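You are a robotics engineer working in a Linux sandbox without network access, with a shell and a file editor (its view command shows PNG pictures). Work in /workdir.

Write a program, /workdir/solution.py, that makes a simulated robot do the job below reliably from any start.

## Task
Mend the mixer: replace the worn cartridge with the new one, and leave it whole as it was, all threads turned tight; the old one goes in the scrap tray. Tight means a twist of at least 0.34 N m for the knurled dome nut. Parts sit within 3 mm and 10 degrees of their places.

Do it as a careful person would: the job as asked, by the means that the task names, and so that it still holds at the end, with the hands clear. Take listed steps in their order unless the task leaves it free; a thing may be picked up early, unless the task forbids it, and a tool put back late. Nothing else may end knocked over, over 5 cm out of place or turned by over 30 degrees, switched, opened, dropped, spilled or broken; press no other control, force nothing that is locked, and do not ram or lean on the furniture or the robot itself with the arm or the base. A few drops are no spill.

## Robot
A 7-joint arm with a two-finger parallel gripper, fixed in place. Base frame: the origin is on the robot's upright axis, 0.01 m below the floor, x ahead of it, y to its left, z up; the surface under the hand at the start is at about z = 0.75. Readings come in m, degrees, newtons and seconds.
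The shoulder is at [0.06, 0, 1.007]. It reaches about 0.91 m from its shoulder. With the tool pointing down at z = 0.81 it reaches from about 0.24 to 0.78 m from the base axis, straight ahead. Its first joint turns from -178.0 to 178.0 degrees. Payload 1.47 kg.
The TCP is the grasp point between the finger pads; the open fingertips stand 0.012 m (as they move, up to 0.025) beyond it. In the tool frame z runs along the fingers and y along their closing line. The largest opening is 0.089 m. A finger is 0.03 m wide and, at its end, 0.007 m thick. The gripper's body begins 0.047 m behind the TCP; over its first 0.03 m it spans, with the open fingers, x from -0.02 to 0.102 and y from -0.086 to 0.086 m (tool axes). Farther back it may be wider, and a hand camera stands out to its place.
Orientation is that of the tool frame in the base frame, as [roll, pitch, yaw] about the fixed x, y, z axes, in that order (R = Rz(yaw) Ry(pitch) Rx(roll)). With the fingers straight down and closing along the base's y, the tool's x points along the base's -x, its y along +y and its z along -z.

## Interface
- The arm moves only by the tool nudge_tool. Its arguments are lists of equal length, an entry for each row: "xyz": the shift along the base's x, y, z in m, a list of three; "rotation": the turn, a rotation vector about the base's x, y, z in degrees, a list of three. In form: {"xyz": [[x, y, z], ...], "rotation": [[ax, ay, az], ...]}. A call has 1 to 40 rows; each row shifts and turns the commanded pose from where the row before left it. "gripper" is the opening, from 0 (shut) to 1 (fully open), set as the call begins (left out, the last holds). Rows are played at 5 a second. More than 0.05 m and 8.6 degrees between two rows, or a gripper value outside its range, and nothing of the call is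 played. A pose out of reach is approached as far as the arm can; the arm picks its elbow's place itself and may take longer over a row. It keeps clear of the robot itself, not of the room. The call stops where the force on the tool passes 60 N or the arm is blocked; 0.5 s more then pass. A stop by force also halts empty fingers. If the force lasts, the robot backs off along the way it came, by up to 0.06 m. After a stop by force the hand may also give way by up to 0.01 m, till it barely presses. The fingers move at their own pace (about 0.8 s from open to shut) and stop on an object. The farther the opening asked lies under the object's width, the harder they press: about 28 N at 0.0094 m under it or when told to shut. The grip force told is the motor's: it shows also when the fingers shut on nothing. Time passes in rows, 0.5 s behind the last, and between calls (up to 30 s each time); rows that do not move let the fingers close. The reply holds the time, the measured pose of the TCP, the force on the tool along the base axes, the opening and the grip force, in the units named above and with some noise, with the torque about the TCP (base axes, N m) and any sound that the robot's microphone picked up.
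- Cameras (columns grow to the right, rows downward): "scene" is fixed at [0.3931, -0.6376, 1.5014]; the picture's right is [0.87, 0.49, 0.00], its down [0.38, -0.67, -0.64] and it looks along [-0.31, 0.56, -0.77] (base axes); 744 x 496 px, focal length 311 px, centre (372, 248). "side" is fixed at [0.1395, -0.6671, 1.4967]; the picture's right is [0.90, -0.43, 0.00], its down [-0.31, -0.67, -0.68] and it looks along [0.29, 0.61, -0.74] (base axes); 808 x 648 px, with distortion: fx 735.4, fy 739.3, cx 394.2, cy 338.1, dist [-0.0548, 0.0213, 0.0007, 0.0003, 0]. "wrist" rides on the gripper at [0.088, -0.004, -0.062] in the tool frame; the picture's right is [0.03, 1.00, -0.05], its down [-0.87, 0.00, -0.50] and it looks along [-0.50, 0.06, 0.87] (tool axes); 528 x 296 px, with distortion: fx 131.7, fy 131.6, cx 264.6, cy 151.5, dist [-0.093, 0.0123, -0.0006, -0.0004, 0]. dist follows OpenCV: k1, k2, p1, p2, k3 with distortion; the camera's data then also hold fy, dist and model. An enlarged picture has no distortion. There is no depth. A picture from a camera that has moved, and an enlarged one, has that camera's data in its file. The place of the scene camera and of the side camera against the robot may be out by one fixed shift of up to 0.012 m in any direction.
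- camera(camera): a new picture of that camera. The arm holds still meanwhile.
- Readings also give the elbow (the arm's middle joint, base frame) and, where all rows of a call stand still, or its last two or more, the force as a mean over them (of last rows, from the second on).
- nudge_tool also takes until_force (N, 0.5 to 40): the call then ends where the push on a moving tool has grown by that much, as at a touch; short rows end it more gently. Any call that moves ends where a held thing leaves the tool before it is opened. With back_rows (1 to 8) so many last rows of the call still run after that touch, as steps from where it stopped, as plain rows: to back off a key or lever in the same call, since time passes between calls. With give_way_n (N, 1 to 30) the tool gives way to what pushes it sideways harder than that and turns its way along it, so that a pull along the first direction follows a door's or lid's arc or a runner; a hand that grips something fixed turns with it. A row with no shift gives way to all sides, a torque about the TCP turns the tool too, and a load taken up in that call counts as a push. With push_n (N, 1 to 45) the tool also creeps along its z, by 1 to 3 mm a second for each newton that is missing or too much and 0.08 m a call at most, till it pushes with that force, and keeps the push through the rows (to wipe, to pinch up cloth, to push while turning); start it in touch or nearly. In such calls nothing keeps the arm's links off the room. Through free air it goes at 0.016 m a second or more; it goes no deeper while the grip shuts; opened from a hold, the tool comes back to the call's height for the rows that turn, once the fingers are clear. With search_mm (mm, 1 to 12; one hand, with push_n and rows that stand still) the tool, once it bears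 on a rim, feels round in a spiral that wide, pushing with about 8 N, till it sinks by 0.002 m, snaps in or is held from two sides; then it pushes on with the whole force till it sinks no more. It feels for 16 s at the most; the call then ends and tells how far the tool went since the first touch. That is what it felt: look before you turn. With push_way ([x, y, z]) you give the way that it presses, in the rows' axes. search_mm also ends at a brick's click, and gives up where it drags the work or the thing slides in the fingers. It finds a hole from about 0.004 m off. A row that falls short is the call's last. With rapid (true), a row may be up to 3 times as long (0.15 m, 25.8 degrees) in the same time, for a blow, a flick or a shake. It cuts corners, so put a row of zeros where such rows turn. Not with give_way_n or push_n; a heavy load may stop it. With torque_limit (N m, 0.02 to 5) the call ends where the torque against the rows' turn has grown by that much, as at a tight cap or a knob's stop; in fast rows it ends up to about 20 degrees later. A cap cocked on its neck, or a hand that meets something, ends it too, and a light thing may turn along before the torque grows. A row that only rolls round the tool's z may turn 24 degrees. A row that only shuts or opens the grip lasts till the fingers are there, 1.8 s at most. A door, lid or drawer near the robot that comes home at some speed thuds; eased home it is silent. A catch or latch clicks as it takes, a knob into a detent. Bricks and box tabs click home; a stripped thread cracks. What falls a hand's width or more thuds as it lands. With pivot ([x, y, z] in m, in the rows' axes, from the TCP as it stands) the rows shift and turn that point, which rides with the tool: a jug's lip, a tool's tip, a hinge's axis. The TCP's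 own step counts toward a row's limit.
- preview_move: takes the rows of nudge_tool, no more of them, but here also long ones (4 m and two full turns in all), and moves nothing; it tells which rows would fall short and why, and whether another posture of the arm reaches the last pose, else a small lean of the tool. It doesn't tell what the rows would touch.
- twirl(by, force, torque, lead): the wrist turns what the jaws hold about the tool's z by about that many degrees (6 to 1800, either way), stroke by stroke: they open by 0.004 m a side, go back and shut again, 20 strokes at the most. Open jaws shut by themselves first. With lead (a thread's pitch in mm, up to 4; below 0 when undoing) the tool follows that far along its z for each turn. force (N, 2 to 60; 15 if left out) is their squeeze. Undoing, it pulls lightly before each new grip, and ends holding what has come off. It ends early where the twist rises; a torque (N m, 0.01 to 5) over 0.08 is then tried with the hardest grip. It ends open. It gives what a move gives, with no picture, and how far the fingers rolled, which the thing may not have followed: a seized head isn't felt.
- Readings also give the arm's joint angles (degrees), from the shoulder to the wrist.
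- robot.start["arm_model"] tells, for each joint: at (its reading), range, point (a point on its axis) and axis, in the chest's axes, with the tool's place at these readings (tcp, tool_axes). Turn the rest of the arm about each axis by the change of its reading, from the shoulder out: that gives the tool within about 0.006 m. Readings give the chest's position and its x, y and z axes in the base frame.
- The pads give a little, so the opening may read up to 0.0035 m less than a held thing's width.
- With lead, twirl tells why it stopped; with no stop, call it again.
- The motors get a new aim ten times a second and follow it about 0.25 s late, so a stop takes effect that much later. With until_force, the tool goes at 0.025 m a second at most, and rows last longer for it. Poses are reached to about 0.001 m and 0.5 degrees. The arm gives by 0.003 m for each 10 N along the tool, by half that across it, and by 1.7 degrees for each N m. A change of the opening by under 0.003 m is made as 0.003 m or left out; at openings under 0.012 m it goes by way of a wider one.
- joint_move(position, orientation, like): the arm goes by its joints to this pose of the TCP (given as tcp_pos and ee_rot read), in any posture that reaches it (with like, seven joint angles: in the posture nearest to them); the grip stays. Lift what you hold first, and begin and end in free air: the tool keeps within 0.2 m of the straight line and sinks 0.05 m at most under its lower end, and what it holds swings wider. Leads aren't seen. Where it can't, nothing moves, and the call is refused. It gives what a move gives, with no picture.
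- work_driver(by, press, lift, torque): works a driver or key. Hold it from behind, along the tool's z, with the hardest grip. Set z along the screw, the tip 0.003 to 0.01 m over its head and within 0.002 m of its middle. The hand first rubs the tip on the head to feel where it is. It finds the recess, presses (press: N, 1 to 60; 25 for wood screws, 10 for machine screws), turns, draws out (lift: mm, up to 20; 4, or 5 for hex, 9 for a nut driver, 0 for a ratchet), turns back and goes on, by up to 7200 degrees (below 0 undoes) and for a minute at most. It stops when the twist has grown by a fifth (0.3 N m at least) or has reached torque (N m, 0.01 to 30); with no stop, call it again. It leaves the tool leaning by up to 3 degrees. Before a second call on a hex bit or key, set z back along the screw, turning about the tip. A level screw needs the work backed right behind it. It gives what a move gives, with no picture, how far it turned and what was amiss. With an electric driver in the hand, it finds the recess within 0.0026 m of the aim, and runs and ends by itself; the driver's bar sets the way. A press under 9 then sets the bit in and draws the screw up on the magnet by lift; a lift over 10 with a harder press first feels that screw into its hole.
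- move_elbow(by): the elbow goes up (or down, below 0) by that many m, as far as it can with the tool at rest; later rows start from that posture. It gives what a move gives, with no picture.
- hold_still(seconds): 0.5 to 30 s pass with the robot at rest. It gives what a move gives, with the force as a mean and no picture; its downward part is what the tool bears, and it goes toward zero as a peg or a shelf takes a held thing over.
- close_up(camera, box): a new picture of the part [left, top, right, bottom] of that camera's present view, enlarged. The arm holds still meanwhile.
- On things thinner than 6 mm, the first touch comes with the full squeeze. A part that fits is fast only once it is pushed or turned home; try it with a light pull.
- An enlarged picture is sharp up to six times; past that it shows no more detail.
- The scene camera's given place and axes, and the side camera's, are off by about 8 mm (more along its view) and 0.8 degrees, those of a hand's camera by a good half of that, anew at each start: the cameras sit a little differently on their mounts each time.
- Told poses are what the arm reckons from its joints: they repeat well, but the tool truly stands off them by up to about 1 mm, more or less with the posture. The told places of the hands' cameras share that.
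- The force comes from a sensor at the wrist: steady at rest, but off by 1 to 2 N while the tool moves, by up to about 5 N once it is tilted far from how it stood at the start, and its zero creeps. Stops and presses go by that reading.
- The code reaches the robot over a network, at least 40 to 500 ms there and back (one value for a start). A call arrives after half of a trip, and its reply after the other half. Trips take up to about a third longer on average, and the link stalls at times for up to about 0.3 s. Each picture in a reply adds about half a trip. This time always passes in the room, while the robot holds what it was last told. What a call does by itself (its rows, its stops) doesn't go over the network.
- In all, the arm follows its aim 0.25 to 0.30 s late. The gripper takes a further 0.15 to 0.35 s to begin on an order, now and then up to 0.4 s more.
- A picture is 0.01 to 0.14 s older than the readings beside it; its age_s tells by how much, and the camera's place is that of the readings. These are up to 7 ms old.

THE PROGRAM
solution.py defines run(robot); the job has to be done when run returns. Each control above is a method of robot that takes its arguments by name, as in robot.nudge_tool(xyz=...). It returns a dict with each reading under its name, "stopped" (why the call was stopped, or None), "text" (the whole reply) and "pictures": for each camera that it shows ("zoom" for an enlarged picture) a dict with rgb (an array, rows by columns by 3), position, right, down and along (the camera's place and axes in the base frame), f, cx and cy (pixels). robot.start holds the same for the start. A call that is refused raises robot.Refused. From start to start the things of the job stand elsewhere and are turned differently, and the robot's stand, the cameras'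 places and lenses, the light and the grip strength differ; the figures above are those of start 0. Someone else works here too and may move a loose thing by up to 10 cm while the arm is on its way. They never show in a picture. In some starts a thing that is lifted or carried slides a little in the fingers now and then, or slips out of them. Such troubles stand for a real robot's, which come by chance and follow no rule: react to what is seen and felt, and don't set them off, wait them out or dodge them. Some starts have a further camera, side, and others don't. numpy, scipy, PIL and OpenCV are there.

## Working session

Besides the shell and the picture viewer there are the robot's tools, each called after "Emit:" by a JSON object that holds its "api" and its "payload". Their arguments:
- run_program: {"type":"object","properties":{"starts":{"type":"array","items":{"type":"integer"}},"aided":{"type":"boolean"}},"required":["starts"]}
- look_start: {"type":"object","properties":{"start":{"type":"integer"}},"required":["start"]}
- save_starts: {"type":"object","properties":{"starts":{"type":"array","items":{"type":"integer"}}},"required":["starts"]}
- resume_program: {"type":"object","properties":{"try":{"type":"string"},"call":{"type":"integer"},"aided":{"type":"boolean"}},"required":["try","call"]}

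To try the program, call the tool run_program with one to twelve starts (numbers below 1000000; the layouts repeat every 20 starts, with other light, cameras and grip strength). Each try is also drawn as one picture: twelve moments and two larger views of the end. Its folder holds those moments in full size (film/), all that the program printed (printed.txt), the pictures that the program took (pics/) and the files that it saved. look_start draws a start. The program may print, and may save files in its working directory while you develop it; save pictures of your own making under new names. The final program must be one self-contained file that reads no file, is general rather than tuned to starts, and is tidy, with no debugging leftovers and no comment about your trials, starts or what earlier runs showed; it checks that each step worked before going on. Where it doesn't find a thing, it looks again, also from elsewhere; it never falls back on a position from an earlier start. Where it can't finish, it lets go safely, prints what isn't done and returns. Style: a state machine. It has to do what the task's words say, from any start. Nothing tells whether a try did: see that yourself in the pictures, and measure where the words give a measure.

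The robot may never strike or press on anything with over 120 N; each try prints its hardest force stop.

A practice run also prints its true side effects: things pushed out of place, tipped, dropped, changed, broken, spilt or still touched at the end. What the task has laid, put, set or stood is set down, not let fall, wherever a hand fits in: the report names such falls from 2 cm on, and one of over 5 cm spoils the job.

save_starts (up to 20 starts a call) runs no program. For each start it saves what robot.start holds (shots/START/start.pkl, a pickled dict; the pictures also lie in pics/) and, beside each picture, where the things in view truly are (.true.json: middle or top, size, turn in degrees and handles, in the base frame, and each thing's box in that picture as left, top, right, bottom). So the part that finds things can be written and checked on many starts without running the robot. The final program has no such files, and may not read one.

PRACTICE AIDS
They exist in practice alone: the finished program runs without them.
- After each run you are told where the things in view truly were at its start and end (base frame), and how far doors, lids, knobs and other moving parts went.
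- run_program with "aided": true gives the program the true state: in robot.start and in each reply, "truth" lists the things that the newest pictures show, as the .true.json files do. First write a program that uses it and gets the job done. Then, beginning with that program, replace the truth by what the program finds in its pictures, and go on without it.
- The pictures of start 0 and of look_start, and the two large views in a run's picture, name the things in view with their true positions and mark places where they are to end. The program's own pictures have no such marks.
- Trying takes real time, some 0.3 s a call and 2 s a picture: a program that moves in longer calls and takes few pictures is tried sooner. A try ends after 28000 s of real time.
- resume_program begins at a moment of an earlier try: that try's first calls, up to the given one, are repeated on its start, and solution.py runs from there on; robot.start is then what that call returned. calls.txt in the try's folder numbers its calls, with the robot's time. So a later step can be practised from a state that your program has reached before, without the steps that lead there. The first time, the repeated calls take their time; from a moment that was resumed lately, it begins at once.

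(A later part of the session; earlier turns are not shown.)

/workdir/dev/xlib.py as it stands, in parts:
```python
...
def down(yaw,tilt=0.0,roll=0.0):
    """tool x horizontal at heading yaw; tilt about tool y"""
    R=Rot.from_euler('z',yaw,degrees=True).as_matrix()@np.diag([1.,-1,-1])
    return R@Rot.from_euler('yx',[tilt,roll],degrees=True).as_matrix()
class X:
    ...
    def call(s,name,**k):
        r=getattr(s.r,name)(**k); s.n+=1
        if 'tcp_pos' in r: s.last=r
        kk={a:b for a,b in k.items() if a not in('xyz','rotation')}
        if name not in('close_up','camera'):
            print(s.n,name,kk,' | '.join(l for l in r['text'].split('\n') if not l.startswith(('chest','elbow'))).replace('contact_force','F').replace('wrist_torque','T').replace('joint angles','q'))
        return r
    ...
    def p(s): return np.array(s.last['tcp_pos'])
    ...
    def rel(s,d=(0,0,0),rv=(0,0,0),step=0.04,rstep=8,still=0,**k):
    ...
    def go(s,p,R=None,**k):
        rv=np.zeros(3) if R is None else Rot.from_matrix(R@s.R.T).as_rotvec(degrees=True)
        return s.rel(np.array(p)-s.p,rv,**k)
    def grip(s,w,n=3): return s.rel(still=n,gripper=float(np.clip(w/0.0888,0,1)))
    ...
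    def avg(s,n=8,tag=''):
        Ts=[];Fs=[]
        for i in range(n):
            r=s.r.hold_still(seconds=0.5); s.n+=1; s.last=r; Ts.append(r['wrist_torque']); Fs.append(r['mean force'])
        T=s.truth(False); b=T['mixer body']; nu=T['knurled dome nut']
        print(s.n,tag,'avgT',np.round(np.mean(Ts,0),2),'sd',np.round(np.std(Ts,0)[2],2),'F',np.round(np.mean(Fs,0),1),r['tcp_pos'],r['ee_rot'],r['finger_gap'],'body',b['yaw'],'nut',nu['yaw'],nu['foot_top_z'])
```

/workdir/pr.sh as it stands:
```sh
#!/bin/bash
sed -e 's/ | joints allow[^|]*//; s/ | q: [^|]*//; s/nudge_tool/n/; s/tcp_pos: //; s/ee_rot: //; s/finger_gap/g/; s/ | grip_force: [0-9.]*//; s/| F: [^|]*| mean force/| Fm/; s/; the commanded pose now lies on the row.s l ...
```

```bash
cd /workdir; ./pr.sh runs/009_start0 | egrep "avgT|stopped|heard" | cut -c1-300;  ./pr.sh runs/009_start0 | grep push_n | head -3
```

```text
14  avgT [ 0.06 -0.04  0.01] sd 0.02 F [-1.  -0.5  2.8] [0.4261,-0.0586,0.8599] [179.7,0.1,84.0] 0.0499 body -85.0 nut -103.0 [0.833,0.863]
26  avgT [0.13 0.43 0.03] sd 0.01 F [-14.1   1.5  32.2] [0.4262,-0.0584,0.8548] [-179.9,0.1,84.0] 0.0497 body -85.0 nut -107.0 [0.833,0.863]
38  avgT [0.14 0.37 0.15] sd 0.06 F [-3.8  0.8 25.5] [0.4304,-0.0587,0.8551] [-180.0,0.0,79.2] 0.0497 body -88.0 nut -112.0 [0.833,0.863]
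50  avgT [0.37 1.12 0.21] sd 0.11 F [-3.9  0.6 29.2] [0.4301,-0.0596,0.8549] [180.0,-0.2,74.3] 0.0497 body -88.0 nut -116.0 [0.833,0.863]
62  avgT [0.23 0.62 0.41] sd 0.07 F [-5.4 -1.4 29. ] [0.4299,-0.0597,0.8547] [-180.0,-0.2,69.4] 0.0497 body -88.0 nut -120.0 [0.833,0.863]
74  avgT [0.47 0.51 0.57] sd 0.1 F [-6.9 -3.5 30. ] [0.4294,-0.0609,0.8548] [-180.0,-0.2,64.9] 0.0499 body -88.0 nut -121.0 [0.833,0.863]
86  avgT [0.32 0.4  0.3 ] sd 0.1 F [-7.5 -4.2 30.2] [0.4291,-0.0613,0.8548] [180.0,-0.1,59.1] 0.0504 body -88.0 nut -126.0 [0.833,0.863]
98  avgT [0.43 0.59 0.49] sd 0.11 F [-9.5 -4.3 31.1] [0.429,-0.0612,0.8548] [-180.0,-0.2,54.4] 0.0504 body -89.0 nut -130.0 [0.833,0.863]
110  avgT [0.27 0.34 0.4 ] sd 0.15 F [-5.  -2.8 27. ] [0.4303,-0.0603,0.8545] [-179.9,-0.6,49.5] 0.0504 body -91.0 nut -133.0 [0.833,0.863]
122  avgT [0.44 0.44 0.24] sd 0.05 F [-5.6 -1.1 29.6] [0.4298,-0.0603,0.8542] [179.9,-0.3,44.3] 0.0504 body -91.0 nut -133.0 [0.833,0.863]
134  avgT [0.46 0.22 0.59] sd 0.05 F [-10.5  -3.   33. ] [0.4294,-0.0608,0.8545] [180.0,-0.6,39.8] 0.0499 body -92.0 nut -134.0 [0.833,0.863]
146  avgT [0.45 0.07 0.56] sd 0.05 F [-4.4 -2.5 27.7] [0.4313,-0.0601,0.8548] [179.9,-1.0,34.8] 0.0499 body -94.0 nut -137.0 [0.833,0.863]
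158  avgT [0.42 0.05 0.68] sd 0.12 F [-8.4 -2.3 31.8] [0.43,-0.0601,0.8548] [-180.0,-1.0,30.0] 0.0497 body -94.0 nut -138.0 [0.833,0.863]
170  avgT [ 0.57 -0.02  0.65] sd 0.1 F [-1.  -1.6 26.1] [0.4323,-0.0589,0.8548] [-180.0,-1.4,24.9] 0.0499 body -98.0 nut -141.0 [0.833,0.863]
182  avgT [ 0.54 -0.14  0.54] sd 0.1 F [-8.3  0.6 33. ] [0.4306,-0.059,0.8545] [-179.9,-1.2,20.0] 0.0504 body -98.0 nut -142.0 [0.833,0.863]
194  avgT [0.59 0.06 0.52] sd 0.07 F [-9.6  1.6 31.2] [0.4291,-0.0584,0.8542] [-179.9,-0.8,15.0] 0.0504 body -98.0 nut -142.0 [0.833,0.863]
206  avgT [ 0.46 -0.06 -0.24] sd 0.07 F [-6.5  2.8 27.8] [0.4297,-0.0584,0.8542] [-179.8,-0.9,16.6] 0.0504 body -98.0 nut -142.0 [0.833,0.863]
218  avgT [ 0.38 -0.14 -0.27] sd 0.11 F [-4.4  2.4 28.5] [0.4308,-0.0588,0.8543] [-179.9,-1.3,19.3] 0.0504 body -98.0 nut -142.0 [0.833,0.863]
230  avgT [ 0.48 -0.13 -0.31] sd 0.08 F [-3.2  1.6 29.4] [0.4323,-0.0589,0.8544] [-179.9,-1.3,22.2] 0.0499 body -98.0 nut -142.0 [0.833,0.863]
242  avgT [ 0.56 -0.09 -0.41] sd 0.08 F [-0.3  1.7 29.2] [0.4334,-0.0589,0.8546] [180.0,-1.6,25.3] 0.0497 body -98.0 nut -142.0 [0.833,0.863]
254  avgT [ 0.68 -0.15 -0.49] sd 0.1 F [ 0.5  2.7 30.7] [0.4342,-0.0588,0.8546] [179.9,-1.8,28.1] 0.0497 body -98.0 nut -142.0 [0.833,0.863]
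266  avgT [ 0.64 -0.07 -0.48] sd 0.11 F [ 2.5  3.2 29.4] [0.4353,-0.0587,0.8546] [179.8,-1.6,31.2] 0.0499 body -98.0 nut -140.0 [0.833,0.863]
278  avgT [ 0.57 -0.09 -0.42] sd 0.08 F [ 3.8  2.3 28.3] [0.4356,-0.0589,0.8545] [179.8,-1.8,34.3] 0.0499 body -98.0 nut -138.0 [0.833,0.863]
290  avgT [ 0.63  0.1  -0.38] sd 0.06 F [ 3.4  2.3 30.7] [0.4357,-0.0592,0.8543] [179.9,-1.7,37.3] 0.0499 body -98.0 nut -135.0 [0.833,0.863]
302  avgT [ 0.82  0.33 -0.23] sd 0.08 F [ 4.8  1.5 30.9] [0.4361,-0.0592,0.8544] [180.0,-1.7,40.4] 0.0499 body -98.0 nut -131.0 [0.833,0.863]
314  avgT [ 0.76  0.25 -0.47] sd 0.01 F [ 3.9  2.1 30.7] [0.4366,-0.0593,0.8546] [-179.9,-1.7,43.1] 0.0497 body -98.0 nut -127.0 [0.833,0.863]
15 n {push_n: 30} t: 373.3 [0.4262,-0.0584,0.8548] [-179.9,0.1,84.0] Fm: [-10.88,1.74,27.06] T: [0.11,0.44,0.06] g: 0.0497
27 n {push_n: 30} t: 383.1 [0.4304,-0.0586,0.8551] [-180.0,0.2,79.8] F: [-2.9,-0.2,26.7] T: [0.21,1.25,0.38] g: 0.0497
39 n {push_n: 30} t: 392.8 [0.4301,-0.0594,0.8549] [-179.9,-0.1,75.0] F: [-3.8,0.4,28.7] T: [0.14,0.65,0.42] g: 0.0497
```

```bash
cd /workdir; cat > dev/e6.py <<'E'
def run(robot):
    x=X(robot); c=np.array([0.4262,-0.0588,0]); R=down(4); Z=np.array([0,0,1.])
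    x.rel(rv=[0,0,169.7],rstep=20)
    x.go(c+Z*0.863,down(4),still=2)
    x.grip(0)
    for i in range(9): x.rel([-0.0008,0,-0.002],still=3)
    x.rel([0.0008*9,0,0.018],gripper=0.8)
    x.go(c+Z*0.859,down(4),still=2)
    x.avg(1)
    x.call('twirl',by=200,force=20,lead=1.5,torque=0.5)
    x.avg(1)
    x.rel(rv=[0,0,(4-x.last['ee_rot'][2])],rstep=20)
    for w in (0.054,0.051,0.049,0.047,0.044,0.040,0.035,0.030,0.02):
        x.go(c+Z*0.892,down(4),still=2)
        x.grip(w+0.01); x.grip(w)
        x.rel([0,0,-0.042],step=0.002,until_force=3)
    x.go(c+Z*0.892,down(4),still=2)
    x.avg(1)
E
cat dev/xlib.py dev/e6.py > solution.py
```

```text
(no output)
```

Emit:
{"api": "resume_program", "payload": {"try": "006_start0", "call": 196, "aided": true}}

```text
start 0: the program ran to its end; ended at 473 s after 65 calls; force stops 0; side effects: the hand isn't clear of fct nut; picture: runs/010_start0/film.png
truly, at the start (base frame, m): mixer body middle [0.395, -0.061, 0.795], turned -86.0 degrees; new cartridge middle [0.449, 0.137, 0.787], turned 7.0 degrees; knurled dome nut middle [0.427, -0.059, 0.849], turned -109.0 degrees; mixer lever middle [0.395, -0.061, 0.884], turned -86.0 degrees; fct scrap top [0.37, -0.351, 0.754], turned -113.0 degrees; white spares tray middle [0.46, 0.155, 0.756], turned -126.0 degrees; mixer leaflet middle [0.711, -0.19, 0.878], turned -97.0 degrees
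truly, at the end (base frame, m): mixer body middle [0.452, -0.04, 0.795], turned 123.0 degrees; new cartridge middle [0.426, -0.057, 0.85], turned 123.0 degrees; knurled dome nut middle [0.425, -0.058, 0.848], turned 77.0 degrees; mixer lever middle [0.398, -0.22, 0.767], turned -86.0 degrees; worn cartridge middle [0.37, -0.35, 0.787], turned -86.0 degrees; fct scrap top [0.37, -0.351, 0.754], turned -113.0 degrees; white spares tray middle [0.46, 0.155, 0.756], turned -126.0 degrees; mixer leaflet middle [0.711, -0.19, 0.878], turned -97.0 degrees; scrap tray middle [0.37, -0.351, 0.762], turned -113.0 degrees; green t-shirt middle [0.666, 0.28, 0.785], its own corners (two of the hem, then the upper outer ends) [[0.587, 0.295, 0.753], [0.665, 0.303, 0.751], [0.671, 0.18, 0.751], [0.616, 0.359, 0.752]], the middle of its top edge [0.752, 0.216, 0.751], 17% lying open
 48.8, -12.1] | joints allow a turn about the tool's z of: [190.0, -170.0]
56 nudge_tool {'until_force': 3} t: 464.7 | tcp_pos: [0.4269, -0.0592, 0.8875] | ee_rot: [-179.9, -0.2, 3.8] | F: [-0.4, -0.3, 0.0] | T: [0.05, -0.03, 0.02] | finger_gap: 0.0297 | grip_force: 0.4 | q: [-5.0, -12.6, -4.1, 144.2, -1.0, 48.1, -12.2] | joints allow a turn about the tool's z of: [190.0, -170.0] | stopped in row 4: the force on the tool changed by as much as was asked; the commanded pose now lies on the row's line, as far along as the tool got
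57 nudge_tool {} t: 465.9 | tcp_pos: [0.4258, -0.0587, 0.8922] | ee_rot: [179.9, 0.3, 3.8] | F: [-0.1, -0.6, -0.3] | mean force: [-0.25, -0.53, -0.21] | T: [0.07, -0.05, 0.01] | finger_gap: 0.0297 | grip_force: 0.1 | q: [-5.0, -13.0, -3.9, 143.7, -1.4, 49.5, -11.7] | joints allow a turn about the tool's z of: [190.0, -170.0]
58 nudge_tool {'gripper': 0.33783783783783783} t: 467.3 | tcp_pos: [0.4258, -0.0587, 0.8922] | ee_rot: [179.9, 0.2, 3.8] | F: [-0.3, -0.5, -0.2] | mean force: [-0.27, -0.52, -0.25] | T: [0.06, -0.06, 0.02] | finger_gap: 0.0297 | grip_force: 0.0 | q: [-5.0, -13.0, -3.9, 143.8, -1.4, 49.5, -11.7] | joints allow a turn about the tool's z of: [190.0, -170.0]
59 nudge_tool {'gripper': 0.22522522522522523} t: 469.1 | tcp_pos: [0.4258, -0.0587, 0.8922] | ee_rot: [179.9, 0.2, 4.0] | F: [-0.4, -0.4, -0.1] | mean force: [-0.3, -0.45, -0.14] | T: [0.05, -0.08, 0.01] | finger_gap: 0.0196 | grip_force: 0.0 | q: [-5.0, -13.0, -3.9, 143.8, -1.4, 49.5, -11.9] | joints allow a turn about the tool's z of: [190.0, -170.0]
60 nudge_tool {'until_force': 3} t: 470.4 | tcp_pos: [0.4263, -0.0585, 0.8887] | ee_rot: [179.9, 0.3, 4.0] | F: [-0.5, -0.4, 0.5] | T: [0.06, -0.05, 0.01] | finger_gap: 0.0196 | grip_force: 0.0 | q: [-5.0, -12.5, -4.0, 143.9, -1.4, 48.8, -12.0] | joints allow a turn about the tool's z of: [190.0, -170.0] | stopped in row 4: the force on the tool changed by as much as was asked; the commanded pose now lies on the row's line, as far along as the tool got
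61 nudge_tool {} t: 471.6 | tcp_pos: [0.4252, -0.059, 0.8918] | ee_rot: [-179.9, -0.2, 4.0] | F: [-0.1, -0.8, -0.4] | mean force: [-0.15, -0.62, -0.4] | T: [0.11, -0.05, 0.01] | finger_gap: 0.0196 | grip_force: 0.1 | q: [-5.0, -13.3, -4.2, 144.2, -1.1, 48.9, -12.4] | joints allow a turn about the tool's z of: [190.0, -170.0]
65  avgT [ 0.1  -0.06  0.01] sd 0.0 F [-0.2 -0.7 -0.4] [0.4253, -0.059, 0.8918] [-179.9, -0.2, 4.0] 0.0196 body 123.0 nut 77.0 [0.833, 0.863]
```

```bash
cd /workdir; ./pr.sh runs/010_start0 | egrep "avgT|stopped|heard|twirl|^([3-9]|1[0-2]) " | cut -c1-300
```

```text
3 n {gripper: 0.0} t: 360.0 [0.4261,-0.0585,0.8633] [179.7,-0.2,3.9] Fm: [0.92,0.35,-0.45] T: [0.06,-0.05,-0.02] g: 0.0499
4 n {} t: 361.4 [0.4261,-0.0585,0.8633] [179.6,-0.3,4.0] Fm: [-0.14,1.56,3.1] T: [0.0,-0.03,0.01] g: 0.0499
5 n {} t: 362.9 [0.4261,-0.0585,0.8633] [179.6,-0.4,4.0] Fm: [-0.32,2.87,6.6] T: [0.1,-0.01,-0.03] g: 0.0499
6 n {} t: 364.4 [0.426,-0.0585,0.8633] [179.7,-0.5,3.9] Fm: [-1.33,1.22,10.37] T: [0.08,0.02,0.01] g: 0.0499
7 n {} t: 365.8 [0.4259,-0.0585,0.8632] [179.7,-0.7,4.0] Fm: [-1.44,2.48,13.92] T: [0.14,0.0,0.01] g: 0.0499
8 n {} t: 367.1 [0.4259,-0.0585,0.8631] [179.8,-0.9,4.0] Fm: [-1.45,3.74,17.27] T: [0.21,-0.06,-0.01] g: 0.0499
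9 n {} t: 368.5 [0.426,-0.0584,0.8615] [179.7,-1.0,3.9] Fm: [-1.0,1.82,17.94] T: [0.23,-0.07,-0.03] g: 0.0499
10 n {} t: 369.9 [0.426,-0.0585,0.8605] [179.8,-1.1,3.9] Fm: [0.08,2.92,18.38] T: [0.24,-0.03,-0.03] g: 0.0499
11 n {} t: 371.3 [0.4257,-0.0584,0.8591] [179.7,-1.3,3.9] Fm: [1.96,2.33,17.72] T: [0.18,-0.12,0.03] g: 0.0499
12 n {} t: 372.7 [0.4257,-0.0584,0.8591] [179.7,-1.3,4.0] Fm: [-0.48,2.69,23.02] T: [0.21,-0.04,0.01] g: 0.0499
18  avgT [ 0.09 -0.05  0.01] sd 0.0 F [-0.4 -0.7 -0.2] [0.4263,-0.0591,0.8589] [-179.8,0.2,3.9] 0.0708 body -85.0 nut -99.0 [0.833,0.863]
19 twirl {by: 200,force: 20,lead: 1.5,torque: 0.5} t: 405.6 [0.4256,-0.0575,0.855] [180.0,0.1,-1.2] Fm: [0.09,-0.46,-0.09] T: [0.07,-0.01,0.01] g: 0.0736| fingers rolled: 186.0 strokes: 4 stopped: the twist at the wrist rose to the torque asked for
23  avgT [0.08 0.   0.01] sd 0.0 F [ 0.1 -0.6 -0.1] [0.4256,-0.0575,0.855] [180.0,0.1,-1.2] 0.0736 body 123.0 nut 77.0 [0.833,0.863]
32 n {until_force: 3} t: 425.1 [0.4259,-0.0588,0.8754] [-180.0,-0.1,4.3] F: [-0.3,0.1,-0.5] T: [0.04,-0.07,0.01] g: 0.0508| stopped in row 10: TOUCH
36 n {until_force: 3} t: 432.5 [0.4263,-0.0582,0.8761] [-179.9,0.0,3.8] F: [-0.3,0.0,-0.2] T: [0.11,-0.07,0.02] g: 0.0488| stopped in row 10: TOUCH
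40 n {until_force: 3} t: 439.3 [0.4261,-0.0595,0.8824] [179.8,0.2,4.3] F: [-0.4,0.3,0.1] T: [0.05,-0.04,0.01] g: 0.0467| stopped in row 7: TOUCH
44 n {until_force: 3} t: 445.9 [0.4261,-0.0585,0.883] [-179.9,-0.2,3.8] F: [-0.4,0.4,0.1] T: [0.1,-0.07,0.0] g: 0.0439| stopped in row 7: TOUCH
48 n {until_force: 3} t: 452.3 [0.427,-0.0591,0.8857] [179.8,0.2,3.8] F: [-0.2,-0.3,-0.2] T: [0.11,-0.04,0.01] g: 0.04| stopped in row 6: TOUCH
52 n {until_force: 3} t: 458.6 [0.4255,-0.0587,0.8871] [-179.9,-0.2,4.3] F: [-0.1,-0.8,0.5] T: [0.12,0.01,0.03] g: 0.0347| stopped in row 5: TOUCH
56 n {until_force: 3} t: 464.7 [0.4269,-0.0592,0.8875] [-179.9,-0.2,3.8] F: [-0.4,-0.3,0.0] T: [0.05,-0.03,0.02] g: 0.0297| stopped in row 4: TOUCH
60 n {until_force: 3} t: 470.4 [0.4263,-0.0585,0.8887] [179.9,0.3,4.0] F: [-0.5,-0.4,0.5] T: [0.06,-0.05,0.01] g: 0.0196| stopped in row 4: TOUCH
65  avgT [ 0.1  -0.06  0.01] sd 0.0 F [-0.2 -0.7 -0.4] [0.4253,-0.059,0.8918] [-179.9,-0.2,4.0] 0.0196 body 123.0 nut 77.0 [0.833,0.863]
```

```bash
cd /workdir; cat >> dev/xlib.py <<'E'
    def press(s,P,n=6):
        for i in range(n):
            F=np.array(s.last.get('mean force',s.last['contact_force']))
            e=np.array([0,0,P])-F
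            if abs(e[2])<2 and np.hypot(e[0],e[1])<1.5: break
            u=s.p[:2]-[0.06,0]; u/=np.linalg.norm(u)
            e[2]=np.clip(e[2],-15,15)
            d=-np.array([0.00015*e[0]+0.00013*e[2]*u[0],0.00015*e[1]+0.00013*e[2]*u[1],0.0004*e[2]+0.00013*(e[:2]@u)])
            s.rel(d,step=0.003,still=3)
E
cat > dev/e6.py <<'E'
def run(robot):
    x=X(robot); c=np.array([0.4262,-0.0588,0]); R=down(4); Z=np.array([0,0,1.])
    x.rel(rv=[0,0,169.7+30],rstep=20); R=down(34)
    for z in (0.885,0.883,0.881,0.879,0.877,0.875,0.873,0.878):
        x.go(c+Z*z,R,still=2,gripper=0.65)
        x.grip(0)
        x.grip(0.058)
    x.grip(0)
    x.press(40,9)
    x.avg(4)
    for i in range(14):
        x.rel(rv=[0,0,-3.0],rstep=1.5)
        x.avg(4)
    for i in range(10):
        x.rel(rv=[0,0,1.5],rstep=1.5)
        x.avg(4)
    print(('.'*99+'\n')*20)
E
cat dev/xlib.py dev/e6.py > solution.py
```

```text
(no output)
```

Emit:
{"api": "resume_program", "payload": {"try": "006_start0", "call": 196, "aided": true}}

```text
start 0: the program ran to its end; ended at 548 s after 233 calls; force stops 0; side effects: fct nut is still touched; picture: runs/011_start0/film.png
truly, at the start (base frame, m): mixer body middle [0.395, -0.061, 0.795], turned -86.0 degrees; new cartridge middle [0.449, 0.137, 0.787], turned 7.0 degrees; knurled dome nut middle [0.427, -0.059, 0.849], turned -109.0 degrees; mixer lever middle [0.395, -0.061, 0.884], turned -86.0 degrees; fct scrap top [0.37, -0.351, 0.754], turned -113.0 degrees; white spares tray middle [0.46, 0.155, 0.756], turned -126.0 degrees; mixer leaflet middle [0.711, -0.19, 0.878], turned -97.0 degrees
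truly, at the end (base frame, m): mixer body middle [0.396, -0.06, 0.795], turned -85.0 degrees; new cartridge middle [0.427, -0.057, 0.85], turned -85.0 degrees; knurled dome nut middle [0.428, -0.057, 0.848], turned -130.0 degrees; mixer lever middle [0.398, -0.22, 0.767], turned -86.0 degrees; worn cartridge middle [0.37, -0.35, 0.787], turned -86.0 degrees; fct scrap top [0.37, -0.351, 0.754], turned -113.0 degrees; white spares tray middle [0.46, 0.155, 0.756], turned -126.0 degrees; mixer leaflet middle [0.711, -0.19, 0.878], turned -97.0 degrees; scrap tray middle [0.37, -0.351, 0.762], turned -113.0 degrees; green t-shirt middle [0.666, 0.28, 0.785], its own corners (two of the hem, then the upper outer ends) [[0.587, 0.295, 0.753], [0.665, 0.303, 0.751], [0.671, 0.18, 0.751], [0.616, 0.359, 0.752]], the middle of its top edge [0.752, 0.216, 0.751], 17% lying open
9.9, -2.1, 5.3] 0.0483 body -85.0 nut -131.0 [0.833, 0.863]
226 nudge_tool {} t: 543.5 | tcp_pos: [0.4266, -0.0576, 0.8761] | ee_rot: [179.9, -1.9, 5.9] | F: [0.4, 3.4, 37.5] | T: [0.69, -0.07, -0.43] | finger_gap: 0.0483 | grip_force: 28.1 | q: [-5.0, -12.4, -4.2, 146.7, -0.7, 43.7, -14.5] | joints allow a turn about the tool's z of: [200.0, -160.0]
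233  avgT [ 0.15 -0.18 -0.27] sd 0.14 F [ 0.5  3.7 37.1] [0.4266, -0.0576, 0.8761] [179.9, -1.9, 6.7] 0.0483 body -85.0 nut -130.0 [0.833, 0.863]
...................................................................................................
...................................................................................................
...................................................................................................
...................................................................................................
...................................................................................................
...................................................................................................
...................................................................................................
...................................................................................................
...................................................................................................
...................................................................................................
...................................................................................................
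...................................................................................................
...................................................................................................
...................................................................................................
...................................................................................................
...................................................................................................
...................................................................................................
...................................................................................................
...................................................................................................
...................................................................................................
```

```bash
cd /workdir; ./pr.sh runs/011_start0 | egrep -v "gripper: 0.65|\.\.\.\." | cut -c1-300
```

```text
1 n {} t: 356.8 [0.4264,-0.0585,0.8549] [179.7,-0.5,34.1] F: [-0.3,-0.7,-0.4] T: [0.11,-0.06,0.01] g: 0.0743
3 n {gripper: 0.0} t: 360.6 [0.4261,-0.0581,0.8887] [179.9,-0.1,33.8] Fm: [-1.82,0.57,4.75] T: [0.13,0.08,-0.01] g: 0.012
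6 n {gripper: 0.0} t: 366.6 [0.4258,-0.0589,0.8794] [179.9,-0.1,34.3] Fm: [-0.16,-0.47,-0.05] T: [0.15,-0.03,0.01] g: 0.0465
9 n {gripper: 0.0} t: 371.3 [0.4282,-0.0592,0.8885] [-179.8,0.1,33.8] Fm: [-1.35,-0.54,4.22] T: [0.05,0.03,-0.01] g: 0.012| stopped in row 1: the held thing left the tool; the commanded pose is now the measured one
12 n {gripper: 0.0} t: 377.4 [0.4266,-0.0594,0.8783] [179.8,-0.4,34.0] Fm: [1.27,-2.5,-0.18] T: [0.08,0.03,-0.01] g: 0.0471
15 n {gripper: 0.0} t: 382.2 [0.4267,-0.0595,0.877] [180.0,0.0,33.9] Fm: [0.71,-2.2,-0.06] T: [0.17,-0.01,0.02] g: 0.0476
18 n {gripper: 0.0} t: 387.2 [0.4269,-0.0592,0.8768] [179.9,0.1,34.1] Fm: [-0.47,-1.94,2.61] T: [0.09,0.09,-0.01] g: 0.0481
21 n {gripper: 0.0} t: 392.6 [0.4262,-0.0591,0.8719] [-179.8,-0.2,34.0] Fm: [0.83,-2.38,1.02] T: [0.14,0.07,0.03] g: 0.0504
24 n {gripper: 0.0} t: 397.4 [0.4262,-0.0592,0.8782] [-179.8,0.0,33.9] Fm: [0.92,-1.94,-0.34] T: [0.07,-0.05,0.01] g: 0.0471
26 n {gripper: 0.0} t: 401.2 [0.426,-0.0587,0.8788] [-179.9,-0.1,33.8] Fm: [-0.68,-0.74,1.11] T: [0.08,-0.04,0.02] g: 0.0467
27 n {} t: 402.9 [0.4259,-0.0587,0.8788] [-180.0,-0.4,33.8] Fm: [-1.55,-1.56,11.95] T: [0.17,0.08,0.0] g: 0.0467
28 n {} t: 404.8 [0.4256,-0.059,0.8786] [179.9,-0.7,33.8] Fm: [-4.26,-1.81,23.37] T: [0.23,0.12,0.05] g: 0.0467
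29 n {} t: 406.5 [0.4253,-0.0589,0.8783] [179.5,-1.2,33.8] Fm: [-4.42,0.78,33.11] T: [0.21,0.07,0.01] g: 0.0471
30 n {} t: 408.1 [0.4254,-0.0586,0.877] [179.3,-1.4,33.9] Fm: [-2.74,0.11,35.63] T: [0.22,0.04,0.0] g: 0.0476
31 n {} t: 409.5 [0.4253,-0.0587,0.8769] [179.4,-1.6,33.9] Fm: [-2.97,0.84,39.33] T: [0.31,0.08,0.03] g: 0.0476
32 n {} t: 410.9 [0.4253,-0.0587,0.8768] [179.3,-1.6,33.9] Fm: [-2.98,-0.77,40.95] T: [0.33,0.11,0.06] g: 0.0476
33 n {} t: 412.3 [0.4253,-0.0587,0.8768] [179.3,-1.6,33.9] Fm: [-2.89,-0.9,40.97] T: [0.32,0.12,0.04] g: 0.0476
34 n {} t: 413.7 [0.4253,-0.0587,0.8768] [179.3,-1.7,33.9] Fm: [-0.71,0.1,40.11] T: [0.36,0.09,-0.01] g: 0.0481
41  avgT [0.37 0.1  0.  ] sd 0.02 F [-0.7  0.  40.1] [0.4253,-0.0587,0.8768] [179.4,-1.8,33.8] 0.0481 body -85.0 nut -101.0 [0.833,0.863]
42 n {} t: 419.2 [0.4252,-0.0586,0.8767] [179.3,-1.8,31.2] F: [-0.5,0.1,40.1] T: [0.41,0.14,0.06] g: 0.0481
49  avgT [0.42 0.12 0.02] sd 0.02 F [-0.6  0.2 39.9] [0.4252,-0.0586,0.8767] [179.4,-1.8,31.1] 0.0481 body -85.0 nut -103.0 [0.833,0.863]
50 n {} t: 424.7 [0.4252,-0.0585,0.8766] [179.4,-1.8,28.0] F: [-2.4,2.0,40.7] T: [0.43,0.05,0.07] g: 0.0481
57  avgT [0.43 0.06 0.02] sd 0.02 F [-2.2  2.  40.6] [0.4252,-0.0585,0.8766] [179.4,-1.9,27.9] 0.0481 body -85.0 nut -106.0 [0.833,0.863]
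58 n {} t: 430.2 [0.4252,-0.0584,0.8766] [179.4,-1.7,25.0] F: [-1.0,1.8,38.1] T: [0.34,-0.06,0.06] g: 0.0481
65  avgT [0.4  0.02 0.01] sd 0.03 F [-1.1  1.7 38.4] [0.4253,-0.0584,0.8766] [179.5,-1.6,24.9] 0.0481 body -85.0 nut -109.0 [0.833,0.863]
66 n {} t: 435.7 [0.4251,-0.0583,0.8765] [179.5,-1.8,22.3] F: [-0.6,1.1,38.6] T: [0.4,0.15,0.08] g: 0.0481
73  avgT [0.44 0.11 0.01] sd 0.03 F [-0.8  1.2 38.5] [0.4251,-0.0583,0.8765] [179.5,-1.9,22.2] 0.0481 body -85.0 nut -112.0 [0.833,0.863]
74 n {} t: 441.2 [0.4252,-0.0582,0.8763] [179.6,-1.7,19.3] F: [-1.4,1.8,39.0] T: [0.26,-0.09,0.08] g: 0.0481
81  avgT [0.32 0.06 0.01] sd 0.07 F [-1.1  1.7 38.8] [0.4251,-0.0582,0.8763] [179.7,-1.8,18.8] 0.0481 body -85.0 nut -115.0 [0.833,0.863]
82 n {} t: 446.7 [0.4251,-0.0581,0.8763] [179.7,-1.8,16.1] F: [-1.5,1.7,38.8] T: [0.51,-0.11,0.13] g: 0.0481
89  avgT [ 0.52 -0.04  0.03] sd 0.04 F [-1.3  1.6 38.7] [0.4251,-0.0581,0.8763] [179.7,-1.7,16.0] 0.0481 body -85.0 nut -118.0 [0.833,0.863]
90 n {} t: 452.2 [0.4251,-0.058,0.8762] [179.7,-1.7,13.5] F: [-1.6,1.9,38.4] T: [0.31,-0.15,0.23] g: 0.0481
97  avgT [ 0.28 -0.1   0.1 ] sd 0.07 F [-1.4  2.2 38.4] [0.4252,-0.058,0.8762] [179.8,-1.6,13.1] 0.0481 body -85.0 nut -121.0 [0.833,0.863]
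98 n {} t: 457.7 [0.425,-0.0579,0.8762] [179.8,-1.9,10.7] F: [-1.6,2.7,39.0] T: [0.22,-0.03,0.35] g: 0.0481
105  avgT [ 0.2  -0.11  0.22] sd 0.03 F [-1.6  2.8 38.7] [0.425,-0.058,0.8762] [179.9,-2.1,10.3] 0.0481 body -85.0 nut -124.0 [0.833,0.863]
106 n {} t: 463.2 [0.4251,-0.0578,0.8762] [179.9,-1.8,7.7] F: [-1.6,1.0,38.4] T: [0.25,-0.16,0.25] g: 0.0481
113  avgT [ 0.26 -0.08  0.15] sd 0.25 F [-1.4  2.1 38.6] [0.4251,-0.0578,0.8761] [-180.0,-1.7,7.1] 0.0481 body -85.0 nut -127.0 [0.833,0.863]
114 n {} t: 468.6 [0.425,-0.0577,0.8761] [179.9,-1.9,5.1] F: [-1.3,0.9,38.6] T: [0.55,-0.1,0.62] g: 0.0481
121  avgT [ 0.02 -0.08  0.12] sd 0.22 F [-1.5  1.8 38.8] [0.425,-0.0577,0.8761] [179.9,-1.8,4.4] 0.0481 body -85.0 nut -130.0 [0.833,0.863]
122 n {} t: 474.1 [0.4249,-0.0577,0.8759] [179.9,-2.0,2.5] F: [-1.8,0.4,39.0] T: [0.09,0.02,0.51] g: 0.0481
129  avgT [ 0.49 -0.06  0.5 ] sd 0.14 F [-2.2  2.2 39.2] [0.425,-0.0577,0.8759] [-180.0,-1.8,1.6] 0.0483 body -85.0 nut -132.0 [0.833,0.863]
130 n {} t: 479.6 [0.4249,-0.0576,0.8759] [180.0,-2.0,-0.3] F: [-2.9,3.1,39.4] T: [0.13,-0.06,0.92] g: 0.0483
137  avgT [ 0.08 -0.05  0.49] sd 0.16 F [-3.1  3.7 39.5] [0.4248,-0.0577,0.8758] [-179.8,-2.0,-1.3] 0.0483 body -85.0 nut -134.0 [0.833,0.863]
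138 n {} t: 485.1 [0.4245,-0.0576,0.8757] [-179.8,-1.9,-3.3] F: [-3.7,3.7,39.5] T: [0.15,-0.1,0.95] g: 0.0483
145  avgT [ 0.14 -0.1   0.65] sd 0.17 F [-3.4  4.3 39.3] [0.4245,-0.0575,0.8756] [-179.7,-1.9,-4.3] 0.0488 body -85.0 nut -136.0 [0.833,0.863]
146 n {} t: 490.6 [0.4248,-0.0574,0.8755] [-179.8,-1.9,-6.4] F: [-3.3,3.4,39.5] T: [0.3,-0.16,0.83] g: 0.0492
153  avgT [ 0.18 -0.14  0.49] sd 0.14 F [-3.   3.8 39.2] [0.4249,-0.0573,0.8756] [-179.9,-1.8,-7.3] 0.0492 body -85.0 nut -137.0 [0.833,0.863]
154 n {} t: 495.9 [0.4249,-0.0573,0.8755] [-179.8,-1.9,-7.2] F: [-1.8,5.6,37.2] T: [0.2,-0.13,-0.05] g: 0.0492
161  avgT [-0.06 -0.09 -0.08] sd 0.13 F [-1.9  4.8 37.2] [0.425,-0.0573,0.8756] [-179.9,-2.0,-6.6] 0.0492 body -85.0 nut -137.0 [0.833,0.863]
162 n {} t: 501.2 [0.4254,-0.0575,0.8756] [-179.9,-1.9,-5.4] F: [-2.4,5.0,39.2] T: [0.14,-0.05,-0.19] g: 0.0488
169  avgT [ 0.32 -0.12  0.06] sd 0.1 F [-2.2  4.7 39.2] [0.4257,-0.0576,0.8754] [-179.8,-2.0,-4.7] 0.0488 body -85.0 nut -136.0 [0.833,0.863]
170 n {} t: 506.5 [0.4258,-0.0576,0.8755] [-179.8,-1.9,-4.1] F: [0.4,4.2,37.3] T: [0.25,-0.21,-0.23] g: 0.0488
177  avgT [ 0.18 -0.17 -0.18] sd 0.03 F [ 0.3  4.  37.5] [0.4259,-0.0576,0.8756] [-179.9,-1.9,-3.6] 0.0483 body -85.0 nut -136.0 [0.833,0.863]
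178 n {} t: 511.8 [0.426,-0.0577,0.8757] [-179.9,-2.2,-2.7] F: [0.9,4.1,36.6] T: [0.29,-0.12,-0.39] g: 0.0483
185  avgT [ 0.3  -0.12 -0.1 ] sd 0.17 F [ 0.9  3.6 37.2] [0.4261,-0.0575,0.8761] [-180.0,-2.1,-2.1] 0.0481 body -85.0 nut -136.0 [0.833,0.863]
186 n {} t: 517.1 [0.4262,-0.0575,0.8761] [180.0,-2.1,-1.6] F: [0.6,4.1,37.1] T: [0.29,-0.15,-0.61] g: 0.0481
193  avgT [ 0.2  -0.13 -0.3 ] sd 0.19 F [ 0.8  3.5 37.1] [0.4263,-0.0575,0.8761] [179.9,-2.0,-0.7] 0.0481 body -85.0 nut -136.0 [0.833,0.863]
194 n {} t: 522.4 [0.4264,-0.0575,0.8762] [179.9,-2.0,-0.3] F: [0.5,3.9,37.5] T: [0.42,-0.2,-0.55] g: 0.0481
201  avgT [ 0.15 -0.14 -0.38] sd 0.24 F [ 0.8  3.1 37.3] [0.4265,-0.0575,0.8762] [179.9,-1.9,0.6] 0.0481 body -85.0 nut -135.0 [0.833,0.863]
202 n {} t: 527.7 [0.4265,-0.0575,0.8761] [179.9,-2.1,1.0] F: [1.0,4.2,37.0] T: [0.29,-0.13,-0.79] g: 0.0481
209  avgT [ 0.34 -0.09 -0.35] sd 0.3 F [ 0.7  3.4 37.4] [0.4266,-0.0575,0.8761] [179.9,-2.0,1.9] 0.0483 body -85.0 nut -134.0 [0.833,0.863]
210 n {} t: 533.0 [0.4266,-0.0575,0.8762] [179.9,-2.0,2.5] F: [3.0,4.8,36.9] T: [0.46,-0.04,-0.77] g: 0.0483
217  avgT [ 0.16 -0.12 -0.39] sd 0.16 F [ 2.8  4.4 36.8] [0.4266,-0.0575,0.8762] [179.9,-1.9,3.5] 0.0483 body -85.0 nut -133.0 [0.833,0.863]
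218 n {} t: 538.2 [0.4266,-0.0576,0.8762] [179.9,-2.1,4.5] F: [2.4,5.6,36.2] T: [0.22,-0.2,-0.51] g: 0.0483
225  avgT [ 0.34 -0.13 -0.2 ] sd 0.24 F [ 2.4  4.3 36.4] [0.4265,-0.0576,0.8761] [179.9,-2.1,5.3] 0.0483 body -85.0 nut -131.0 [0.833,0.863]
226 n {} t: 543.5 [0.4266,-0.0576,0.8761] [179.9,-1.9,5.9] F: [0.4,3.4,37.5] T: [0.69,-0.07,-0.43] g: 0.0483
233  avgT [ 0.15 -0.18 -0.27] sd 0.14 F [ 0.5  3.7 37.1] [0.4266,-0.0576,0.8761] [179.9,-1.9,6.7] 0.0483 body -85.0 nut -130.0 [0.833,0.863]
```

```bash
cd /workdir; df -h . | tail -1; cat > dev/e6.py <<'E'
def run(robot):
    x=X(robot); c=np.array([0.4262,-0.0588,0]); R=down(4); Z=np.array([0,0,1.])
    x.rel(rv=[0,0,169.7],rstep=20); R=down(34)
    try: x.rel([0,0,0.0002],rv=[0,0,30],rstep=20)
    except robot.Refused as e: print('REFUSED',e)
    x.go(c+Z*0.8775,R,still=2,gripper=0.65)
    x.grip(0)
    x.press(40,6)
    x.rel(rv=[0,0,-18.0],rstep=3)
    for i in range(12):
        x.rel(rv=[0,0,-4.0],rstep=1.0)
        x.avg(6)
    x.rel([0.005,0,0.016]); x.grip(0.07); x.avg(1)
    print(('.'*99+'\n')*20)
E
cat dev/xlib.py dev/e6.py > solution.py
```

```text
/dev/vda        252G  1.7G   80G   2% /
```

Emit:
{"api": "resume_program", "payload": {"try": "006_start0", "call": 196, "aided": true}}

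```text
start 0: the program ran to its end; ended at 474 s after 137 calls; force stops 0; side effects: the hand isn't clear of fct nut; picture: runs/012_start0/film.png
truly, at the start (base frame, m): mixer body middle [0.395, -0.061, 0.795], turned -86.0 degrees; new cartridge middle [0.449, 0.137, 0.787], turned 7.0 degrees; knurled dome nut middle [0.427, -0.059, 0.849], turned -109.0 degrees; mixer lever middle [0.395, -0.061, 0.884], turned -86.0 degrees; fct scrap top [0.37, -0.351, 0.754], turned -113.0 degrees; white spares tray middle [0.46, 0.155, 0.756], turned -126.0 degrees; mixer leaflet middle [0.711, -0.19, 0.878], turned -97.0 degrees
truly, at the end (base frame, m): mixer body middle [0.394, -0.063, 0.795], turned -85.0 degrees; new cartridge middle [0.425, -0.061, 0.85], turned -86.0 degrees; knurled dome nut middle [0.426, -0.06, 0.848], turned -138.0 degrees; mixer lever middle [0.398, -0.22, 0.767], turned -86.0 degrees; worn cartridge middle [0.37, -0.35, 0.787], turned -86.0 degrees; fct scrap top [0.37, -0.351, 0.754], turned -113.0 degrees; white spares tray middle [0.46, 0.155, 0.756], turned -126.0 degrees; mixer leaflet middle [0.711, -0.19, 0.878], turned -97.0 degrees; scrap tray middle [0.37, -0.351, 0.762], turned -113.0 degrees; green t-shirt middle [0.666, 0.28, 0.785], its own corners (two of the hem, then the upper outer ends) [[0.587, 0.295, 0.753], [0.665, 0.303, 0.751], [0.671, 0.18, 0.751], [0.616, 0.359, 0.752]], the middle of its top edge [0.752, 0.216, 0.751], 17% lying open
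3 nudge_tool {'gripper': 0.7882882882882883} t: 473.0 | tcp_pos: [0.4207, -0.057, 0.8606] | ee_rot: [179.7, 0.2, -32.2] | F: [-0.3, -0.8, 0.1] | mean force: [-0.58, -0.58, -0.41] | T: [0.12, -0.07, 0.01] | finger_gap: 0.0699 | grip_force: 0.0 | q: [-8.7, -10.2, -0.2, 147.0, -0.4, 43.5, 23.6] | joints allow a turn about the tool's z of: [160.0, -200.0]
137  avgT [ 0.11 -0.06  0.02] sd 0.0 F [-0.2 -0.8 -0. ] [0.4208, -0.057, 0.8606] [179.7, 0.2, -32.2] 0.0699 body -85.0 nut -138.0 [0.833, 0.863]
...................................................................................................
...................................................................................................
...................................................................................................
...................................................................................................
...................................................................................................
...................................................................................................
...................................................................................................
...................................................................................................
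...................................................................................................
...................................................................................................
...................................................................................................
...................................................................................................
...................................................................................................
...................................................................................................
...................................................................................................
...................................................................................................
...................................................................................................
...................................................................................................
...................................................................................................
...................................................................................................
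```

```bash
cd /workdir; ./pr.sh runs/012_start0 | egrep "avgT|heard|stopp|REF" | cut -c1-300
```

```text
21  avgT [0.4  0.16 0.14] sd 0.11 F [-2.8  1.2 39.4] [0.425,-0.0584,0.8763] [179.6,-1.7,12.0] 0.0481 body -85.0 nut -124.0 [0.833,0.863]
31  avgT [0.44 0.05 0.27] sd 0.18 F [-3.7  0.4 39. ] [0.4248,-0.0584,0.8761] [179.7,-2.0,8.2] 0.0481 body -85.0 nut -127.0 [0.833,0.863]
41  avgT [0.16 0.02 0.22] sd 0.19 F [-2.8  0.6 36.8] [0.4248,-0.0584,0.8761] [179.9,-1.9,4.4] 0.0481 body -85.0 nut -130.0 [0.833,0.863]
51  avgT [ 0.19 -0.05  0.33] sd 0.27 F [-3.2  0.5 37.3] [0.4246,-0.0583,0.876] [179.9,-1.9,0.4] 0.0481 body -85.0 nut -133.0 [0.833,0.863]
61  avgT [0.1  0.   0.44] sd 0.25 F [-3.   1.1 37.3] [0.4244,-0.0582,0.876] [-179.9,-1.9,-3.4] 0.0483 body -85.0 nut -136.0 [0.833,0.863]
71  avgT [ 0.13 -0.07  0.49] sd 0.26 F [-2.9  0.9 36.7] [0.4244,-0.058,0.8755] [180.0,-1.7,-7.7] 0.0492 body -85.0 nut -137.0 [0.833,0.863]
81  avgT [-0.07 -0.05  0.38] sd 0.06 F [-0.3  1.6 33.8] [0.4254,-0.058,0.8746] [179.8,-2.0,-11.5] 0.0499 body -85.0 nut -137.0 [0.833,0.863]
91  avgT [ 0.04 -0.17  0.18] sd 0.01 F [ 3.9  0.8 18. ] [0.4232,-0.0574,0.866] [-180.0,-1.7,-15.9] 0.0499 body -85.0 nut -138.0 [0.833,0.863]
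101  avgT [ 0.15 -0.22  0.35] sd 0.03 F [ 3.3  1.2 14.5] [0.4225,-0.0568,0.8638] [-179.9,-1.1,-19.8] 0.0499 body -86.0 nut -138.0 [0.833,0.863]
111  avgT [ 0.11 -0.2   0.22] sd 0.09 F [ 3.7  3.3 12.5] [0.4218,-0.0563,0.8624] [-179.9,-1.4,-23.6] 0.0504 body -86.0 nut -138.0 [0.833,0.863]
121  avgT [ 0.09 -0.21  0.16] sd 0.09 F [ 4.3  4.  10.3] [0.4209,-0.0559,0.8611] [-179.8,-1.1,-27.7] 0.0504 body -86.0 nut -138.0 [0.833,0.863]
131  avgT [ 0.11 -0.16  0.14] sd 0.12 F [ 1.9  5.4 10.5] [0.4203,-0.0552,0.8599] [-179.8,-0.7,-31.8] 0.0499 body -86.0 nut -138.0 [0.833,0.863]
137  avgT [ 0.11 -0.06  0.02] sd 0.0 F [-0.2 -0.8 -0. ] [0.4208,-0.057,0.8606] [179.7,0.2,-32.2] 0.0699 body -85.0 nut -138.0 [0.833,0.863]
```

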